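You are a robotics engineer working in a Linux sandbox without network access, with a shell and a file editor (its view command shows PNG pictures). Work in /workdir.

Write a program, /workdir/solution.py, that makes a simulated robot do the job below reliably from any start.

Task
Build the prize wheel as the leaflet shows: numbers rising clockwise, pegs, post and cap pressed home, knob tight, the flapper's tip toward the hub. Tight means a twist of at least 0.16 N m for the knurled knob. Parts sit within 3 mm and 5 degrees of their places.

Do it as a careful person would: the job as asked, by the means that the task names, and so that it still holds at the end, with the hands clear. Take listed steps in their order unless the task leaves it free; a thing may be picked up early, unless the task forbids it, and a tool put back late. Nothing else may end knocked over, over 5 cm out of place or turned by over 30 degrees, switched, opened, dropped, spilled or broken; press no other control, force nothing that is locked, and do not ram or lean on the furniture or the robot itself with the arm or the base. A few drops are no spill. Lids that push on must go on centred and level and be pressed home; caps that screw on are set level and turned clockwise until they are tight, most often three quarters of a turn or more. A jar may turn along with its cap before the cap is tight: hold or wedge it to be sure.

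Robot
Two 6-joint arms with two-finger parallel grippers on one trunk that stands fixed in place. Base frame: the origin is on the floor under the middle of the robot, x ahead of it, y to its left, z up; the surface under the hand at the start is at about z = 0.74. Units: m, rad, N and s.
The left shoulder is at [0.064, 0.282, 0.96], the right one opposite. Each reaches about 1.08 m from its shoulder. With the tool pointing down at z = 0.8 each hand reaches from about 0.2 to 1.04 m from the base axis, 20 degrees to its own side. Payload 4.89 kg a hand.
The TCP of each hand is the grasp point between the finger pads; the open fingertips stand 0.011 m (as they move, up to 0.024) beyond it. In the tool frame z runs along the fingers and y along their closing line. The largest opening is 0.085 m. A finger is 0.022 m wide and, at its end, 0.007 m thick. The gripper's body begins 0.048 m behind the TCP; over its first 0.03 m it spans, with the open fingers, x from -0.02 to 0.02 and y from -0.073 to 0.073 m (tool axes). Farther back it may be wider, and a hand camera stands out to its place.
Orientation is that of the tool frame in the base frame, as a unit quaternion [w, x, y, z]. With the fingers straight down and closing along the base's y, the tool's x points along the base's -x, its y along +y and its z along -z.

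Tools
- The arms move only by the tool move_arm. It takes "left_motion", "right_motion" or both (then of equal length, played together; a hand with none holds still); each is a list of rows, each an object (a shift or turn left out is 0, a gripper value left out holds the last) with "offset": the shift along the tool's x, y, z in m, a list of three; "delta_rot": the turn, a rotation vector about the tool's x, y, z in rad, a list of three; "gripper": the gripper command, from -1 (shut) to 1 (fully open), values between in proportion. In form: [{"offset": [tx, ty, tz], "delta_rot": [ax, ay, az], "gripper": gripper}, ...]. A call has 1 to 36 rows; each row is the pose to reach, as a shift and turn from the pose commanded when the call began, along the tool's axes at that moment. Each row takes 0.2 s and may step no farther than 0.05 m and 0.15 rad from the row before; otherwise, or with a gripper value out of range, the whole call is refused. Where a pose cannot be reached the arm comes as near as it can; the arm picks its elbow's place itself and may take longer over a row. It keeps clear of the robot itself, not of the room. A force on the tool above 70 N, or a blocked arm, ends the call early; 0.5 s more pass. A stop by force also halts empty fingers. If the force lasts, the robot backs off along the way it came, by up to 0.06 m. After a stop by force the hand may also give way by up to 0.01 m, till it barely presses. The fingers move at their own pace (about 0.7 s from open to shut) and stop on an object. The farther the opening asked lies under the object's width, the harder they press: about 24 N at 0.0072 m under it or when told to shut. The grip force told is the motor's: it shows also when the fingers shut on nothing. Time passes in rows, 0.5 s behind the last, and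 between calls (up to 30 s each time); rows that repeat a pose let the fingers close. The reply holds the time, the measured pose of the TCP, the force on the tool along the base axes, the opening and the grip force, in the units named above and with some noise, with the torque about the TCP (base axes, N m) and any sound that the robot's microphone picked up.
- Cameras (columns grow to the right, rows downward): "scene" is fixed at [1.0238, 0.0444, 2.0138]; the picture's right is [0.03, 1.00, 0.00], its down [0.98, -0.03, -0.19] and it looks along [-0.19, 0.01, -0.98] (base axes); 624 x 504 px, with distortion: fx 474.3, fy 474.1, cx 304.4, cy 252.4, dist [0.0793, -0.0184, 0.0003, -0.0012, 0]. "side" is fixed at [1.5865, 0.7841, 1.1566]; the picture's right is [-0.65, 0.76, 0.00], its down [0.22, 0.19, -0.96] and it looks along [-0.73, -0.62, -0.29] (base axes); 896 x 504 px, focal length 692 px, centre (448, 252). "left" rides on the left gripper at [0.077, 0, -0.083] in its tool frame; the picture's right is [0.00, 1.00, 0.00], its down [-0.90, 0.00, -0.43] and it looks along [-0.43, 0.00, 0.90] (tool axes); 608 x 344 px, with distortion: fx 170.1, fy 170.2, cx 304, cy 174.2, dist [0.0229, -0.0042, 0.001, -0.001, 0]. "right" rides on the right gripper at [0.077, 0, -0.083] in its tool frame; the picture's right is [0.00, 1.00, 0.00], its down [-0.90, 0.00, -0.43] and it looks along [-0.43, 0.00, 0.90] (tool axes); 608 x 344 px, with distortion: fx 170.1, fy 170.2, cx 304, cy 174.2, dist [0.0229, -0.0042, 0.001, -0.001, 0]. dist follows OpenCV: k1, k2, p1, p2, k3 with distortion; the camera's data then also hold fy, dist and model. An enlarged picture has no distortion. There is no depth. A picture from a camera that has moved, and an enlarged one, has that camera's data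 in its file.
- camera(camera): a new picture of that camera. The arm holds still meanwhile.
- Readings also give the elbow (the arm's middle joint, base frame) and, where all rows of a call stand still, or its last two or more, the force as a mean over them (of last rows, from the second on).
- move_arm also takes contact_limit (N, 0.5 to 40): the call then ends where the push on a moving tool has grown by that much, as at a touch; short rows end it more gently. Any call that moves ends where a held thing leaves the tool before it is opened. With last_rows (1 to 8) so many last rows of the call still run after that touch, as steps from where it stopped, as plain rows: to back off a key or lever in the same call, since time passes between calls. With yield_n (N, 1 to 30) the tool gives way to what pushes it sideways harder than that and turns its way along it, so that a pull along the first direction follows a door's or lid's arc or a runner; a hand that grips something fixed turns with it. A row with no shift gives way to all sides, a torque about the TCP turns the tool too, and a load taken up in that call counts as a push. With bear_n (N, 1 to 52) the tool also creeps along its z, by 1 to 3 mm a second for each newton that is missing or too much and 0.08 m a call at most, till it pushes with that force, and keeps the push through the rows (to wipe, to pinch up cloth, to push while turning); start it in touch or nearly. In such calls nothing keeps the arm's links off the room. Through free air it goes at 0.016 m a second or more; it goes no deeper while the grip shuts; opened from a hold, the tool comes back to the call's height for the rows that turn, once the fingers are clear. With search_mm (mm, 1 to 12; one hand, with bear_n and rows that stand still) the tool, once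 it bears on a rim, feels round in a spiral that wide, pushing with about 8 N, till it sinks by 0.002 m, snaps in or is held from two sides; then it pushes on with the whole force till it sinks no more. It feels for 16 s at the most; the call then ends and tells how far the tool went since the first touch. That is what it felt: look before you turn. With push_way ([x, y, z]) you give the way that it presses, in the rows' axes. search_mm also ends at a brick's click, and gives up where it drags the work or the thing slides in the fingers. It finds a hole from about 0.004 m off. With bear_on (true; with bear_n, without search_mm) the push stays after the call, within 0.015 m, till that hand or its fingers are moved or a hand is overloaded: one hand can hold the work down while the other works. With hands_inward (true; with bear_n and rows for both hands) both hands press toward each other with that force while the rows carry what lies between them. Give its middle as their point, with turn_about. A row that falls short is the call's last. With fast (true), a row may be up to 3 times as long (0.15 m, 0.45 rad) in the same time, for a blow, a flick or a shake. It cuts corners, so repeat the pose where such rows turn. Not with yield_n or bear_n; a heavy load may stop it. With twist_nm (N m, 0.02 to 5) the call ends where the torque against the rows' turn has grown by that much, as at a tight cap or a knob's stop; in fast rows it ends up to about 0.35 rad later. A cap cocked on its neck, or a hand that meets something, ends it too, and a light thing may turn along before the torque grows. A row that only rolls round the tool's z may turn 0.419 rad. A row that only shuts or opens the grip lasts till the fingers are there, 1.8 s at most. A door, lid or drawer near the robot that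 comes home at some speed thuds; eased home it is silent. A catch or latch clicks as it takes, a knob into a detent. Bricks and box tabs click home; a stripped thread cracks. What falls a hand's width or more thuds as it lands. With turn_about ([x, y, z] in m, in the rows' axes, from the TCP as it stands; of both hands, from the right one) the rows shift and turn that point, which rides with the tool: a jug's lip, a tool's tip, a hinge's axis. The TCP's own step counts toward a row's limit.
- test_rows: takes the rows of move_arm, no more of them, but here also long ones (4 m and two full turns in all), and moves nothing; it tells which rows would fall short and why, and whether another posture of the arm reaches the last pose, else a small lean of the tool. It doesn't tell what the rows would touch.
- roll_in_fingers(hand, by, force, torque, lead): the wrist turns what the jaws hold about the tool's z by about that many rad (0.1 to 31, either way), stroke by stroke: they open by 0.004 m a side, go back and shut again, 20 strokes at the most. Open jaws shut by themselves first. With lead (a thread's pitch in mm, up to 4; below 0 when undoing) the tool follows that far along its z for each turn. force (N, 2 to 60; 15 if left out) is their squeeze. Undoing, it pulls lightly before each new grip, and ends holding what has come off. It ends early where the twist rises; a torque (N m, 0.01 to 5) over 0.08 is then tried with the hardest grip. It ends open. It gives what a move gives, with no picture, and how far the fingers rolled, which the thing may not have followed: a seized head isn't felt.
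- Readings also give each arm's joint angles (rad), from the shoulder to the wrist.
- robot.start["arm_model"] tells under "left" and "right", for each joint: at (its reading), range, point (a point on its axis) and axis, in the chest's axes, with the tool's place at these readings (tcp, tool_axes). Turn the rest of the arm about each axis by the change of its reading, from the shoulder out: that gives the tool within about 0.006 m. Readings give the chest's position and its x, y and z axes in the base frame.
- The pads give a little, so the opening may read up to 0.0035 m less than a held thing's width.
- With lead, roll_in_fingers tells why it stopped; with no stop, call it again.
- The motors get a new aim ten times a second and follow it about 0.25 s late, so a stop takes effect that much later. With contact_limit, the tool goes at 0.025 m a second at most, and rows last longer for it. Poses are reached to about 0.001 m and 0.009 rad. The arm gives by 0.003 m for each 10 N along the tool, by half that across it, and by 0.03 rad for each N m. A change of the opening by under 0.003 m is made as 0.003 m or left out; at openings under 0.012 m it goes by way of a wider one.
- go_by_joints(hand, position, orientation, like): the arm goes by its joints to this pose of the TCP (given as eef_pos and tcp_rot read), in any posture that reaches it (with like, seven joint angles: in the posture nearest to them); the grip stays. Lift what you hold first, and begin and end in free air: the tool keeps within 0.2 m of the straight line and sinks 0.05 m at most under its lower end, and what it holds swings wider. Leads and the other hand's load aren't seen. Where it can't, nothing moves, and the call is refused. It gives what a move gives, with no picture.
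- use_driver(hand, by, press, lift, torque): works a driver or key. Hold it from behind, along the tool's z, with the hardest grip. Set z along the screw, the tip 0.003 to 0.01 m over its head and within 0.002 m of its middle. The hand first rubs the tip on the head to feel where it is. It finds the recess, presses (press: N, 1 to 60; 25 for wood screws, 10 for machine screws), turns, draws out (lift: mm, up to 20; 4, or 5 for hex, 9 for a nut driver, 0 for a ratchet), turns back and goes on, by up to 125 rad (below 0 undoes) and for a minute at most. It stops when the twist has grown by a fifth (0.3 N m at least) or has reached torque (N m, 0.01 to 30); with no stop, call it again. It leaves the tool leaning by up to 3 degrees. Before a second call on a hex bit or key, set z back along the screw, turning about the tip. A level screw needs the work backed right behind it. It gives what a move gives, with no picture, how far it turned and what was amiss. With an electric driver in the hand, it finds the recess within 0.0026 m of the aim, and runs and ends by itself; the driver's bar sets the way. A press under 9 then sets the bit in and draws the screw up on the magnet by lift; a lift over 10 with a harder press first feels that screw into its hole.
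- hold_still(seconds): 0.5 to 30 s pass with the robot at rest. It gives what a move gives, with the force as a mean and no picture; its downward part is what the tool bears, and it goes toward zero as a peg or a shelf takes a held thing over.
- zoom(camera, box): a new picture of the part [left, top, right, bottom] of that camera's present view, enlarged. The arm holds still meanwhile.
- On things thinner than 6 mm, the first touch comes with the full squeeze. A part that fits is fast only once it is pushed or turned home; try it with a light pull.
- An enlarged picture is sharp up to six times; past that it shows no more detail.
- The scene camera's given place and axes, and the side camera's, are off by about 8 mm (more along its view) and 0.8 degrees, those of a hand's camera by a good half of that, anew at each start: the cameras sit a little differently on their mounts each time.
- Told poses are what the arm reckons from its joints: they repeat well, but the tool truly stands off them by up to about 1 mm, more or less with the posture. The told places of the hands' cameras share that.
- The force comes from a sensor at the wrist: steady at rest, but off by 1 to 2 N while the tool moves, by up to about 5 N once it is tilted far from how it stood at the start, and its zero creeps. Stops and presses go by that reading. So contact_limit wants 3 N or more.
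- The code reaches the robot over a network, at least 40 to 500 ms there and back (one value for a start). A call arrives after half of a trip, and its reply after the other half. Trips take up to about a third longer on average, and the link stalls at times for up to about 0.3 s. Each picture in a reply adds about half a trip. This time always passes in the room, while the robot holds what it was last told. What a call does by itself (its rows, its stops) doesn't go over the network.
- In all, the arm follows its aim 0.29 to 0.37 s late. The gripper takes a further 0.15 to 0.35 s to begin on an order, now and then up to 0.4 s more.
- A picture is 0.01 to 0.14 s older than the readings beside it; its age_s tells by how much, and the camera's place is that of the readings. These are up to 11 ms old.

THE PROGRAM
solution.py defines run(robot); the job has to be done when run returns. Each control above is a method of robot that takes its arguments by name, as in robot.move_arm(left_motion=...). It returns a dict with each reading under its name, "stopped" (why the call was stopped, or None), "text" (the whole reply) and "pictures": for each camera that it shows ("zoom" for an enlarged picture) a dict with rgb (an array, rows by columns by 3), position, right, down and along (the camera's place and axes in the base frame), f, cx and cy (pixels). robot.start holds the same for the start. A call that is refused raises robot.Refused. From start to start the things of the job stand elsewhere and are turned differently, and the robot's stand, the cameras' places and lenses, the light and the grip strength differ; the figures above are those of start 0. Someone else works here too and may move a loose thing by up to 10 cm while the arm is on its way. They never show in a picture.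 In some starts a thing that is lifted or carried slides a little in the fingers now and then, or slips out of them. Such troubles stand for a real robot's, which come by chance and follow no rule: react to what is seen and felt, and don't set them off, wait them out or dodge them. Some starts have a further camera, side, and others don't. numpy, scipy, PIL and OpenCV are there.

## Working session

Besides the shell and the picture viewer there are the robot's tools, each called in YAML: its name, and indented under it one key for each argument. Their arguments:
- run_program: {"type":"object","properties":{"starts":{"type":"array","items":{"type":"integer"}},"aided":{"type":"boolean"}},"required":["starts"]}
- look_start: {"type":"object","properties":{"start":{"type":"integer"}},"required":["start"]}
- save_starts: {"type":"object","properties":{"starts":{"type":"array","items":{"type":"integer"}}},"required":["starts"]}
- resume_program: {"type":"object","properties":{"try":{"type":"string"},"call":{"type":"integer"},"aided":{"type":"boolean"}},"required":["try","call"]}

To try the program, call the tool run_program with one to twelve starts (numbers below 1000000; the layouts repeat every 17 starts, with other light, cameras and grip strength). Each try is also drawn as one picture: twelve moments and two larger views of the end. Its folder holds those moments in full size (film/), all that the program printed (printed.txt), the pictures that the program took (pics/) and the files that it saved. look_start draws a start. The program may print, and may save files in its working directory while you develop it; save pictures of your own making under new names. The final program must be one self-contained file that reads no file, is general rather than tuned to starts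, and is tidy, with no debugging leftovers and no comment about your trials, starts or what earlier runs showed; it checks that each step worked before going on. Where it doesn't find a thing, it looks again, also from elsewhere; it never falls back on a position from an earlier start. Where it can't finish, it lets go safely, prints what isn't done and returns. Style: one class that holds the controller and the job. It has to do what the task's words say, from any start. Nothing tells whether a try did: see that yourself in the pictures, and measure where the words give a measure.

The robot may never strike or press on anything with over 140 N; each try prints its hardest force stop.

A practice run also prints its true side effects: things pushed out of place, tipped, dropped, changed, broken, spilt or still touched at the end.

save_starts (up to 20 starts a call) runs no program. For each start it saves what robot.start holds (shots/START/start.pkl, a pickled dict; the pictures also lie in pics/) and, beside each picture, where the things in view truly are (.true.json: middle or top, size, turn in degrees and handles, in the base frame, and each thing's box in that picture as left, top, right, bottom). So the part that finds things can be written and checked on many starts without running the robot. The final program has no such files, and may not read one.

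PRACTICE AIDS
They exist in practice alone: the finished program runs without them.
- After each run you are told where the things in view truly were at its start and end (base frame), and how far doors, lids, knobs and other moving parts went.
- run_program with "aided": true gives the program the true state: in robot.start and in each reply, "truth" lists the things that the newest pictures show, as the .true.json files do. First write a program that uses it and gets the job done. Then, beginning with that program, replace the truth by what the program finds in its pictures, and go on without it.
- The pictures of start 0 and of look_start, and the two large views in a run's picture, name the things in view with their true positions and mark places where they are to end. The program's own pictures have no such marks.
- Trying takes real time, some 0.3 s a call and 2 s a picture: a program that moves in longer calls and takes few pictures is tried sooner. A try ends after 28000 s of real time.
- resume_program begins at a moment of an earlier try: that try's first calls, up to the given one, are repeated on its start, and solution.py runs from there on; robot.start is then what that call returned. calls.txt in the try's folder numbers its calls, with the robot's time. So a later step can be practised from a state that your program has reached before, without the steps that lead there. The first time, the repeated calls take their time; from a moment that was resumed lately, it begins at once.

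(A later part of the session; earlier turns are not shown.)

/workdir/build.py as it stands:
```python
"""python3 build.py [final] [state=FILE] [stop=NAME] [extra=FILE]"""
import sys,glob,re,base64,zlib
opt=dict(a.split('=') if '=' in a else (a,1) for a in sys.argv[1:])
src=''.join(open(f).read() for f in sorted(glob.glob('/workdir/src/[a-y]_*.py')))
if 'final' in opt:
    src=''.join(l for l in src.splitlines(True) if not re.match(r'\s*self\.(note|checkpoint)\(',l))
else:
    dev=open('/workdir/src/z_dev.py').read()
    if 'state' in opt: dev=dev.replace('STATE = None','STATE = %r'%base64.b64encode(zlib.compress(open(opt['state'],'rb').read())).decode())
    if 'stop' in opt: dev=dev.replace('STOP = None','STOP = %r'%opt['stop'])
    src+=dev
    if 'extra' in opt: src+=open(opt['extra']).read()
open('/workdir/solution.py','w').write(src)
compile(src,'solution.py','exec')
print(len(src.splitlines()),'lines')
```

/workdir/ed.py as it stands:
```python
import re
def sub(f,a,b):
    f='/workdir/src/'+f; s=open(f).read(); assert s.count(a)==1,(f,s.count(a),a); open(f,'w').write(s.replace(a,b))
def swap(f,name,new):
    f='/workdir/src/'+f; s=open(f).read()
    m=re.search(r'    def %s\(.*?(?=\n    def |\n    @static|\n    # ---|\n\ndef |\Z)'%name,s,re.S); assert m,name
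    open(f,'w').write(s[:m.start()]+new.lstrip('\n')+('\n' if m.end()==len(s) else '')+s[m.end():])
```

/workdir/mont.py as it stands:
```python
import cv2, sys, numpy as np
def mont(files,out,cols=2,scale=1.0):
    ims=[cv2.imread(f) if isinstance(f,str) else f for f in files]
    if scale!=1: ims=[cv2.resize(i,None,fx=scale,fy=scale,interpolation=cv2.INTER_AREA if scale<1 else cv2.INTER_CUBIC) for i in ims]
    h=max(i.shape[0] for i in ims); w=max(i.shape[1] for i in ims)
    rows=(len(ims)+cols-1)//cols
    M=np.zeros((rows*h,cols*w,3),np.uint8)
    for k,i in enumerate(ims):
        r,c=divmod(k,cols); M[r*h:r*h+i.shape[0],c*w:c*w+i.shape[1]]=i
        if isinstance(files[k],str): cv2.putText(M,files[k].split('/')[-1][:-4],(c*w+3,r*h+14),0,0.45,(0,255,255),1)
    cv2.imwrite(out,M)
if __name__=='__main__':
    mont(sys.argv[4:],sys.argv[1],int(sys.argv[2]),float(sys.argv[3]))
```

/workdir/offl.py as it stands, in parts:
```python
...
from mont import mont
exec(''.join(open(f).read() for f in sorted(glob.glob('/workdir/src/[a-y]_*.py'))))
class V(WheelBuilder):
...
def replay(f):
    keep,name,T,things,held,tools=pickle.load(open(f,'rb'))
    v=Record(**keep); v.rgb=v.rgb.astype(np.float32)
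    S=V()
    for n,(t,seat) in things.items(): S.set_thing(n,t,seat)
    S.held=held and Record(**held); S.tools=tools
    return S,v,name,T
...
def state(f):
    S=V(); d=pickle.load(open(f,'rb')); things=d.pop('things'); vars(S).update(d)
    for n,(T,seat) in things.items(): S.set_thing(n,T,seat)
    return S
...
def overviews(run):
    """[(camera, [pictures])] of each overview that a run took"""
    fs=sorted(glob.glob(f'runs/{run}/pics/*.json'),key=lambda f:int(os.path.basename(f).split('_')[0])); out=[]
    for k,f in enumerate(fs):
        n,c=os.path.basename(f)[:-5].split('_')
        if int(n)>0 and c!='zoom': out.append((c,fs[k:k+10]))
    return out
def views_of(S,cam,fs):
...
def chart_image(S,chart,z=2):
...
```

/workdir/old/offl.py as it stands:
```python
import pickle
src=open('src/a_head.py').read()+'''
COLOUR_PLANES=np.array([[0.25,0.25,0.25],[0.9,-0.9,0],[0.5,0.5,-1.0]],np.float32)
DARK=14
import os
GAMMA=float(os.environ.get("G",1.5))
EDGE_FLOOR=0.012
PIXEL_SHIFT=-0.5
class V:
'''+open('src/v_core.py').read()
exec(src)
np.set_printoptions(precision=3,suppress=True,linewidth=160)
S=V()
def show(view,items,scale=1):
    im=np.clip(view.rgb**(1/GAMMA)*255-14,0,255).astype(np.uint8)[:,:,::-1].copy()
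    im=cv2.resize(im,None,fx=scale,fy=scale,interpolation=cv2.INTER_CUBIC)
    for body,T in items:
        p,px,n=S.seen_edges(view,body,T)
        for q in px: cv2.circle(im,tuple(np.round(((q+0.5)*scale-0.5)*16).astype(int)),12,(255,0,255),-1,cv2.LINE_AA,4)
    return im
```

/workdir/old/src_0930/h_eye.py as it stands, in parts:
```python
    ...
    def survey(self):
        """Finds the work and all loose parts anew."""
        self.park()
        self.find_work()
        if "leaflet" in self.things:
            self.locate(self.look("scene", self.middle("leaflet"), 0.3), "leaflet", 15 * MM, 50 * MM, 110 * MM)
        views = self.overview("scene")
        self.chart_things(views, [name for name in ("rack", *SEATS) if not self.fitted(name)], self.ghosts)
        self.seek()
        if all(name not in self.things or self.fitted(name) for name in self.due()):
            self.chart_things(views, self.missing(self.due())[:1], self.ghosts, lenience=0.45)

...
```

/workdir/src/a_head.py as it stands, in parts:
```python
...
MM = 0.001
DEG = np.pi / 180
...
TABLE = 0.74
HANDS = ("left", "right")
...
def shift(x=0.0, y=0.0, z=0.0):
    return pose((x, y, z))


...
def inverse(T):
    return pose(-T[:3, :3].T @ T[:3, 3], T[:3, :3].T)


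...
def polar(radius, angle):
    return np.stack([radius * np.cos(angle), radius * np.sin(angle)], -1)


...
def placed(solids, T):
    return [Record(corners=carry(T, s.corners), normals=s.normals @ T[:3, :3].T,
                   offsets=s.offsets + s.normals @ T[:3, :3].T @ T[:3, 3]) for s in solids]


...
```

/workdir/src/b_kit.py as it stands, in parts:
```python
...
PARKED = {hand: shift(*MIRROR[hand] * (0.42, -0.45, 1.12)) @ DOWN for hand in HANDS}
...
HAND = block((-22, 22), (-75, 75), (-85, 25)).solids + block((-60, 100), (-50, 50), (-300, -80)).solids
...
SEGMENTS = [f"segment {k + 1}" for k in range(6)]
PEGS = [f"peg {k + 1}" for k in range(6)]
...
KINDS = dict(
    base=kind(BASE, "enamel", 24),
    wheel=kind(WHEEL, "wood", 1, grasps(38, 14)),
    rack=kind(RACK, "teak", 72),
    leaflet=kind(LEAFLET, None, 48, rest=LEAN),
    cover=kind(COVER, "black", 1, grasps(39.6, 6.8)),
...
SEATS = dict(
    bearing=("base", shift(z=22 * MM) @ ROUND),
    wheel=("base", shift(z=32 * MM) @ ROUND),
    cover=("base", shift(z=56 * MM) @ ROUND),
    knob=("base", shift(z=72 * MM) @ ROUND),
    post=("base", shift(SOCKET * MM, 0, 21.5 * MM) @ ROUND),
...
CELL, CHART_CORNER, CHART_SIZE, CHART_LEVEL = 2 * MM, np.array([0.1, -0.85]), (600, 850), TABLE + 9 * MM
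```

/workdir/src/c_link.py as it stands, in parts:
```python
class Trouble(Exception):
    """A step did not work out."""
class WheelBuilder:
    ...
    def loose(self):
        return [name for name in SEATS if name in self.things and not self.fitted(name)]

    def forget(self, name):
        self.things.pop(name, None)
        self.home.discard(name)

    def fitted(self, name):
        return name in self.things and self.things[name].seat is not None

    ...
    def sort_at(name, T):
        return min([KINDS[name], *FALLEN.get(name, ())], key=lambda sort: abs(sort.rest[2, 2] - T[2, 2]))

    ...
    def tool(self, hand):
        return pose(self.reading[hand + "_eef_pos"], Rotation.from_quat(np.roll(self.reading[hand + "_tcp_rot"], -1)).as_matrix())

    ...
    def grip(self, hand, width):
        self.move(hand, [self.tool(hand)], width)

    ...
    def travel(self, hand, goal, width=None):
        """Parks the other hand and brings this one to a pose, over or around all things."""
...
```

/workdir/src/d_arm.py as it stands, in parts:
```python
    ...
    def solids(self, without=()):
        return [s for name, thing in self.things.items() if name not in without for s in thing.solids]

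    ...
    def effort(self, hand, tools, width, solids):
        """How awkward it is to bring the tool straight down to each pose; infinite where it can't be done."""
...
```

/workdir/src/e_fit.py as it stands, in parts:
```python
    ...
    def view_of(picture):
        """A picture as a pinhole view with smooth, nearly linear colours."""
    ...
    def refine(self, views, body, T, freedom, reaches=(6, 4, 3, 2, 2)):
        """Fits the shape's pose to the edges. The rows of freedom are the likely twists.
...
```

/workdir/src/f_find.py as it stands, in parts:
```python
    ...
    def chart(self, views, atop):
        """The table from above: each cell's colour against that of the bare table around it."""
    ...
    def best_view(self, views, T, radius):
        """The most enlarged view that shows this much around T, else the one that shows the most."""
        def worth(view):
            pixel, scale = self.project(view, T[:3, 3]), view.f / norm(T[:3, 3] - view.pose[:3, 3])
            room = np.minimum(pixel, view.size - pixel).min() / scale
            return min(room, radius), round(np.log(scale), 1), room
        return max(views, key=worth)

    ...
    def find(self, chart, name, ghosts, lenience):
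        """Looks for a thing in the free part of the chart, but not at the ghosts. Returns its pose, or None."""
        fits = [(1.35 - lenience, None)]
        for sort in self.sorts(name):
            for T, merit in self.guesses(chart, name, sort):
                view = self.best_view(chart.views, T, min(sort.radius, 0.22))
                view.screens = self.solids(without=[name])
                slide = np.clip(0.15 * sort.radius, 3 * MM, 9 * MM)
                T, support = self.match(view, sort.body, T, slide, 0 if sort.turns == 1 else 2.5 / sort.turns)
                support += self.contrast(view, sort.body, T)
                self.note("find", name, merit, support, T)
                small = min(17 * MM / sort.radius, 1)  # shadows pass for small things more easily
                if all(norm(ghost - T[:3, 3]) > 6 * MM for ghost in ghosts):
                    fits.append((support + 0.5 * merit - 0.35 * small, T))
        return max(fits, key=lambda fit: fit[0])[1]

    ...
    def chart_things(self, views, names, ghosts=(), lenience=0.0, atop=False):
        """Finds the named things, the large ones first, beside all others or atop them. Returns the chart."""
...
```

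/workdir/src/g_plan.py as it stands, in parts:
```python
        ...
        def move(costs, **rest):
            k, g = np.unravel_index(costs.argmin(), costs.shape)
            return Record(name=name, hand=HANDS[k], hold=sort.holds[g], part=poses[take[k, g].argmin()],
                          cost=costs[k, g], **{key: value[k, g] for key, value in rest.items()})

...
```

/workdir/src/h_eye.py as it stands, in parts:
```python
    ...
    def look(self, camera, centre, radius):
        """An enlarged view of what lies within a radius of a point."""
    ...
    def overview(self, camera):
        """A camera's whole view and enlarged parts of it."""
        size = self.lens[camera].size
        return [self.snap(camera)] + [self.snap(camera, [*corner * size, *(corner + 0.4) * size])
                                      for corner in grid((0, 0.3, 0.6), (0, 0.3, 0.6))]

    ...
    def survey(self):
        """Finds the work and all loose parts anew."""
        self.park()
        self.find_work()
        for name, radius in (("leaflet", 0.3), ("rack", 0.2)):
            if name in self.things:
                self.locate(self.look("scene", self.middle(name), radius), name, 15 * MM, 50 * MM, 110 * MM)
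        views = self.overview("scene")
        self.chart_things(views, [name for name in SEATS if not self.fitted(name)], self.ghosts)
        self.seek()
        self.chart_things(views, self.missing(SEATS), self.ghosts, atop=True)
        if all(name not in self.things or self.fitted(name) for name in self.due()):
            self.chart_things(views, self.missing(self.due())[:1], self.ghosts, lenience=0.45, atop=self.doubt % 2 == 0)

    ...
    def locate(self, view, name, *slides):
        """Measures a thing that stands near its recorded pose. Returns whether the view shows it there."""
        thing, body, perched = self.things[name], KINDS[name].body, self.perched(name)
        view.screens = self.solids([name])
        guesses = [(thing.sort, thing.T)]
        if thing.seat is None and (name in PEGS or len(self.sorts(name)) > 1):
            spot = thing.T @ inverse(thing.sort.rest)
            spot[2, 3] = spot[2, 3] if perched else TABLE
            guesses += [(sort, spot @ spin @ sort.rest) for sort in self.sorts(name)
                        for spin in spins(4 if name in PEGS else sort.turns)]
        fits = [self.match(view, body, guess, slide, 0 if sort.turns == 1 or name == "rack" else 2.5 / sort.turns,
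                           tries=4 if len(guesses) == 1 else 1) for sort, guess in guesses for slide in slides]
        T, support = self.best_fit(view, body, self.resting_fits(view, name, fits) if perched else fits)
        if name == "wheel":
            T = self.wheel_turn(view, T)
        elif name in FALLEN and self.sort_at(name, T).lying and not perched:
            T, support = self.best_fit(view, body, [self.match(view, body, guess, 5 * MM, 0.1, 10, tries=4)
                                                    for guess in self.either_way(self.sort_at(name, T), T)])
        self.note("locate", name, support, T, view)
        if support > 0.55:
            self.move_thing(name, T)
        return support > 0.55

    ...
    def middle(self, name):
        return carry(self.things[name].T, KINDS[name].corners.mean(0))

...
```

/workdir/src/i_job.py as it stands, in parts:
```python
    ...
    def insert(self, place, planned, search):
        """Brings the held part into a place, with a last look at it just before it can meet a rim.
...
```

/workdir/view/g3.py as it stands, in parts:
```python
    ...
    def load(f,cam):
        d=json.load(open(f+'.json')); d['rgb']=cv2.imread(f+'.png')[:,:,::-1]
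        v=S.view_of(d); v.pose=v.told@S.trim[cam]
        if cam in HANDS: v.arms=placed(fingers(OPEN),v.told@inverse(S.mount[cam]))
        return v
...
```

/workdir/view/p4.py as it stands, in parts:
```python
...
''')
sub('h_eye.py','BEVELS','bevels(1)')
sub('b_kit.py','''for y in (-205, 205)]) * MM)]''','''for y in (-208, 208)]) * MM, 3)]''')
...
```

```bash
cd /workdir && python3 - <<'E'
from ed import *
sub('f_find.py','slide = np.clip(0.15 * sort.radius, 3 * MM, 9 * MM)','slide = np.clip(0.15 * sort.radius, 3 * MM, 20 * MM)')
sub('f_find.py','view = self.best_view(chart.views, T, min(sort.radius, 0.22))','view = self.best_view(chart.views, T, min(sort.radius, 0.06 if name == "rack" else 0.22))')
sub('h_eye.py','''        for name, radius in (("leaflet", 0.3), ("rack", 0.2)):
            if name in self.things:
                self.locate(self.look("scene", self.middle(name), radius), name, 15 * MM, 50 * MM, 110 * MM)
        views = self.overview("scene")
        self.chart_things(views, [name for name in SEATS if not self.fitted(name)], self.ghosts)
''','''        if "leaflet" in self.things:
            self.locate(self.look("scene", self.middle("leaflet"), 0.3), "leaflet", 15 * MM, 50 * MM, 110 * MM)
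        views = self.overview("scene")
        self.chart_things(views, [name for name in ("rack", *SEATS) if not self.fitted(name)], self.ghosts)
''')
E
cat > /tmp/t3.py <<'E'
import sys; sys.path.insert(0,'/workdir')
from offl import *
for run in sorted(glob.glob('runs/047_*')+glob.glob('runs/042_*')):
    run=run[5:]; sts=sorted(glob.glob(f'runs/{run}/state*.pkl')); out=[]
    for cam,fs in [o for o in overviews(run) if o[0]=='scene'][1:6]:
        S=state(sts[1]); S.notes=[]; vs=views_of(S,cam,fs); post=S.things['post'].T
        for n in list(S.things):
            if n not in('base','leaflet'): S.things.pop(n)
        S.chart_things(vs,['rack'])
        T=S.things['rack'].T; b=max(n[3]+n[2]/2 for n in S.notes); out.append('%.0f(%.2f)'%(abs((inverse(T)@post)[0,3]*1000),b))
    print(run,*out,flush=True)
E
python3 /tmp/t3.py > /tmp/o3.txt & python3 t_find.py; wait; cat /tmp/o3.txt
```

```text
0 8.3s [] peg6 0.33/1.67
   differs leaflet 0.013865124555195006
1 8.3s [] 
   differs leaflet 0.005768750941002972
2 9.4s [] peg6 0.55/1.53
   differs leaflet 0.0082538909010278
3 7.8s [] base 0.69/1.31 whel 0.65/1.16 leat 1.00/1.31 peg6 0.46/1.56
   differs leaflet 0.007883748094713594
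4 10.6s [] 
   differs leaflet 0.008435404605471047
5 10.4s [] 
6 9.5s [] base 0.67/1.37 seg5 0.74/1.47
7 9.8s [] peg6 0.36/1.67
   differs leaflet 0.0056673983969001245
8 9.5s [] whel 0.71/1.37 [2nd knob 0.44/1.34] peg6 0.48/1.57
   differs leaflet 0.008308426391835405
   differs peg 6 0.03594010653223997
9 8.7s [] 
   differs leaflet 0.007582300866514499
10 8.7s [] whel 0.68/1.37 [2nd post 0.18/1.53] peg6 0.48/1.53
   differs leaflet 0.006556534607774345
11 8.8s [] [2nd post 0.33/1.61]
12 8.1s [] 
   differs leaflet 0.010859635059763803
13 8.3s [] 
   differs leaflet 0.004564053701879274
   differs peg 6 0.036293861754825144
14 8.7s [] [2nd post 0.27/1.49]
   differs leaflet 0.007316537979233831
15 7.1s [] beag 0.38/1.66 peg6 0.49/1.56
   differs leaflet 0.005123608844089462
16 8.0s [] 
   differs leaflet 0.009726513155516122
042_start172 113(2.15) 113(2.12)
042_start178 113(1.99) 113(1.92) 113(1.91) 113(1.90)
042_start180 113(2.16) 113(2.12) 113(2.13)
042_start181 113(2.19) 113(2.20) 113(2.14)
042_start182 112(2.14) 112(2.02) 112(2.03)
042_start183 112(2.05)
042_start184 112(2.16) 112(2.04) 112(2.07) 112(2.11) 112(2.08)
042_start185 113(2.14) 113(2.02) 113(2.00) 113(2.00) 113(2.01)
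042_start186 113(2.13) 112(2.11) 113(2.03) 113(2.05) 113(2.04)
042_start188 113(2.09) 113(2.06) 113(2.06) 113(2.04) 113(2.06)
042_start190 113(2.15) 113(2.11) 113(2.10) 113(2.09)
042_start193 113(2.14) 113(2.08) 113(2.09)
047_start211 113(2.03) 113(1.99) 113(1.99) 113(1.96) 113(1.96)
047_start213 113(2.12) 113(2.08)
047_start221 113(2.15) 113(2.14) 113(2.09) 113(2.04) 113(2.06)
047_start222 113(1.96) 113(2.12) 113(2.11) 113(2.12)
047_start229 113(2.12)
047_start230 112(2.11) 112(2.04)
047_start231 112(2.15) 112(2.15) 112(2.03) 112(2.03) 112(2.05)
047_start233 113(2.08) 113(2.08)
047_start234 113(2.12) 113(2.04)
047_start235 113(2.09) 113(2.08)
047_start236 113(2.11) 113(2.02) 113(2.00) 113(1.99) 113(1.99)
047_start237 112(2.10) 112(1.98) 112(1.97)
```

```bash
cd /workdir && mkdir -p /tmp/oldt && sed "s#/workdir/src/#/workdir/old/src_0930/#" offl.py > /tmp/oldt/offl.py && cp t_find.py mont.py /tmp/oldt/ && python3 /tmp/oldt/t_find.py 8 13 3 6 10
cat > /tmp/t5.py <<'E'
import sys; sys.path.insert(0,'/workdir')
from offl import *
for a in ('8','13'):
    S=V(); views=[S.view_of(d['pic']) for d in pickle.load(open(f'survey/{a}.pkl','rb'))]
    for v in views: v.arms=[x for h in HANDS for x in placed(HAND,PARKED[h])]
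    ch=S.chart_things(views,list(KINDS)); im=chart_image(S,ch,5)
    c=np.int32((S.things['peg 6'].T[:2,3]-CHART_CORNER)/CELL*5)
    cv2.imwrite(f'/tmp/p{a}.png',im[c[0]-200:c[0]+200,c[1]-250:c[1]+250])
E
python3 /tmp/t5.py; python3 mont.py /tmp/m.png 2 1 /tmp/p8.png /tmp/p13.png
```

```text
8 6.8s [] whel 0.71/1.37 [2nd knob 0.44/1.34] peg6 0.48/1.57
   differs leaflet 0.008308375569756858
   differs peg 6 0.03594010653223997
13 7.0s [] 
   differs leaflet 0.004564053701879274
   differs peg 6 0.036293861754825144
3 5.8s [] base 0.69/1.31 whel 0.65/1.15 leat 1.00/1.31 peg6 0.46/1.56
   differs leaflet 0.007883980409057079
6 7.0s [] base 0.67/1.36 seg5 0.74/1.47
10 6.9s [] whel 0.68/1.38 [2nd post 0.18/1.53] peg6 0.48/1.53
   differs leaflet 0.0065562822972804295
```

View /tmp/m.png

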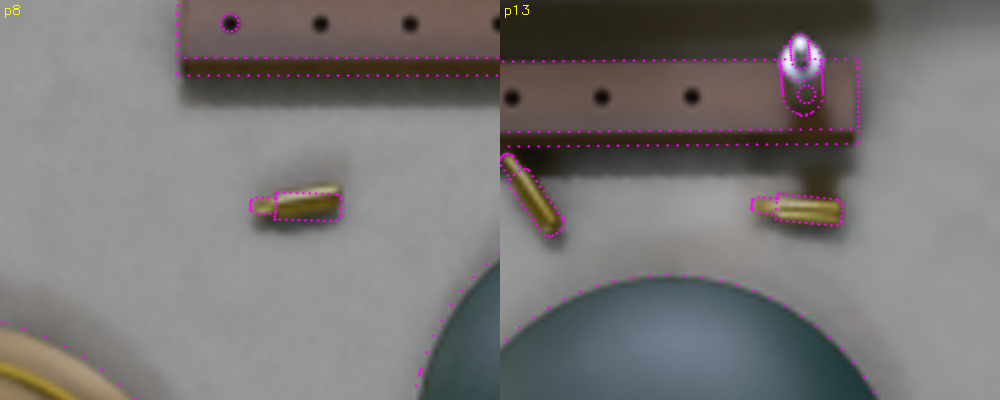

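```bash
cd /workdir && cat > /tmp/t6.py <<'E'
import sys; sys.path.insert(0,'/workdir')
from offl import *
import collections
res=collections.defaultdict(list)
F=np.diag([5*MM]*3+[0.1,0.1,0.05])
for f in sorted(glob.glob('runs/047_*/v*_locate_*.pkl')):
    if any(k in f for k in ('rack','base','leaflet')): continue
    S,v,name,T=replay(f)
    if S.things[name].seat is not None: continue
    body=KINDS[name].body; v.screens=S.solids([name])
    s0=S.refine([v],body,T,np.diag([1e-4]*2),(2,))[1] if 0 else S.refine([v],body,T,np.diag([1e-4]*3+[0,0,1e-4]),(2,))[1]
    T1,s1=S.refine([v],body,T,F,(24,16,12,8,6,4,3,2,2))
    sort=S.sort_at(name,T); sp=T1@inverse(sort.rest)
    res[name.split()[0]].append((s0,s1-s0,(sp[2,3]-TABLE)/MM,np.arccos(min(sp[2,2],1))/DEG))
for n,r in res.items():
    r=np.array(r); k=np.argsort(-r[:,1])[:4]
    print(n,len(r),'s0 pct',np.percentile(r[:,0],(5,50)).round(2),'z',np.percentile(r[:,2],(5,50,95)).round(1),'tilt',np.percentile(r[:,3],(50,95)).round(1)); print(r[k].round(2).tolist())
E
python3 /tmp/t6.py
```

```text
bearing 13 s0 pct [0.49 0.83] z [-1.5 -0.7  2.6] tilt [0.5 1.8]
[[0.8, 0.1, -1.09, 1.06], [0.8, 0.08, -1.06, 0.84], [0.8, 0.05, -1.47, 0.64], [0.82, 0.05, -0.76, 0.63]]
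peg 131 s0 pct [0.69 0.97] z [-6.2 -1.2 -0.2] tilt [1.4 4.3]
[[0.64, 0.28, -15.76, 9.04], [0.69, 0.24, -5.19, 3.94], [0.71, 0.2, -4.7, 3.37], [0.75, 0.19, -4.78, 3.86]]
wheel 15 s0 pct [0.94 0.97] z [-2.9 -0.5 -0.1] tilt [0.2 4.9]
[[0.97, 0.0, -0.43, 0.17], [0.97, 0.0, -0.18, 0.1], [0.98, 0.0, -0.53, 0.15], [0.98, 0.0, -0.56, 0.19]]
segment 87 s0 pct [0.84 0.97] z [-4.  -1.2  0.1] tilt [1.6 8.1]
[[0.8, 0.16, -4.62, 8.37], [0.82, 0.16, -4.19, 5.46], [0.91, 0.09, 0.41, 1.39], [0.7, 0.07, -3.69, 8.29]]
cover 12 s0 pct [0.96 0.98] z [-2.6  0.3  0.6] tilt [0.2 2.4]
[[0.96, 0.02, 0.52, 1.22], [0.98, 0.0, 0.37, 0.46], [0.98, 0.0, 0.53, 0.22], [0.99, 0.0, -0.08, 0.42]]
knob 25 s0 pct [0.57 0.91] z [-5.1 -0.2  9.4] tilt [ 3.6 13.7]
[[0.76, 0.21, -7.47, 8.0], [0.58, 0.1, -3.62, 5.17], [0.56, 0.09, -1.19, 6.38], [0.9, 0.09, 0.25, 3.79]]
post 11 s0 pct [0.88 0.93] z [-1.2 -0.3  0.1] tilt [1.1 1.9]
[[0.9, 0.06, 0.12, 1.73], [0.95, 0.03, -0.01, 1.81], [0.86, 0.02, -1.81, 2.04], [0.94, 0.01, 0.13, 1.49]]
flapper 14 s0 pct [0.52 0.91] z [-1.5 -0.7  0.1] tilt [2.1 3.8]
[[0.81, 0.03, -0.97, 2.85], [0.9, 0.03, -0.4, 2.88], [0.89, 0.02, -0.76, 3.55], [0.99, 0.01, -0.9, 1.76]]
cap 14 s0 pct [0.57 0.96] z [-1.1 -0.9 -0.2] tilt [1.3 4.1]
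[[0.9, 0.07, -1.11, 2.85], [0.91, 0.04, -0.92, 1.46], [0.89, 0.04, -1.06, 1.84], [0.94, 0.02, -1.21, 1.47]]
```

```bash
cd /workdir && python3 - <<'E'
from ed import *
sub('h_eye.py','''        self.note("locate", name, support, T, view)
''','''        if self.doubt and name in self.loose():  # it may have fallen onto something that doesn't show
            leaning = self.refine([view], body, T, np.diag([5 * MM] * 3 + [0.1, 0.1, 0.05]), (24, 16, 12, 8, 6, 4, 3, 2, 2))
            if leaning[1] > support + 0.1 and leaning[0][2, 3] > T[2, 3] + 2.5 * MM:
                T, support = leaning
        self.note("locate", name, support, T, view)
''')
E
cat > x_drop.py <<'E'


MOST_SETBACKS = 4
MODE = "@MODE@"


class Dev(Dev):
    planned = None

    def targets(self, name):
        rng, base = self.rng, self.things["base"].T[:2, 3]
        for _ in range(40):
            if name == "wheel":
                yield base + polar(rng.uniform(0.135, 0.22), np.arctan2(*(self.held.origin[:2, 3] - base)[::-1]) + rng.uniform(-1, 1))
            elif MODE == "A" and name != "bearing":
                other = rng.choice([n for n in self.loose() + ["rack"] if n not in (name, "post")])
                yield self.middle(other)[:2] + polar(rng.uniform(0.5, 1.0) * (KINDS[name].radius * 0.6 + min(KINDS[other].radius, 0.05) * 0.6), rng.uniform(0, 7))
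            else:
                yield base + polar((0.08 if name == "bearing" else 0.1) * np.sqrt(rng.uniform(0.05, 1)), rng.uniform(0, 7))

    def fit(self, move):
        if self.planned is None:
            self.rng = rng = np.random.default_rng(int(abs(self.lens["scene"].told[:3, 3]).sum() * 1e6))
            if MODE == "A":
                self.planned = ["bearing", "wheel", "segment 1", "segment 2"]
            else:
                self.planned = [rng.choice(SEGMENTS[1:]), *rng.choice(PEGS, 2, replace=False), *rng.choice(["cover", "knob", "post", "flapper", "cap"], 3, replace=False)]
            self.planned = [str(n) for n in self.planned]
            print("TESTPLAN", self.planned)
        name, hand = move.name, move.hand
        if name in self.planned:
            self.planned.remove(name)
            low = min(s.corners[:, 2].min() for s in self.things[name].solids)
            for spot in self.targets(name):
                height = TABLE + (0.06 if MODE == "A" and name in SEGMENTS else 0.1)
                goal = shift(*spot - self.middle(name)[:2], height - low) @ self.tool(hand)
                if self.effort(hand, goal[None], self.held.width + 20 * MM, self.solids([name]))[0] < 5:
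                    self.travel(hand, goal)
                    print("TESTDROP", name, (spot - self.things["base"].T[:2, 3]) / MM, spot / MM)
                    width, self.held = self.held.width, None
                    self.grip(hand, width + 8 * MM)
                    self.forget(name)
                    raise Trouble(f"the {name} was dropped for a test")
        super().fit(move)

    def note(self, *args):
        super().note(*args)
        if args[0] == "find" and self.atop and args[3] + args[2] / 2 > 1.2:
            super().note("atop", *args[1:])

    def chart(self, views, atop):
        self.atop = atop
        return super().chart(views, atop)
E
sed 's/@MODE@/A/' x_drop.py > /tmp/xa.py; python3 build.py extra=/tmp/xa.py stop="segment 2"
```

```text
2156 lines
```

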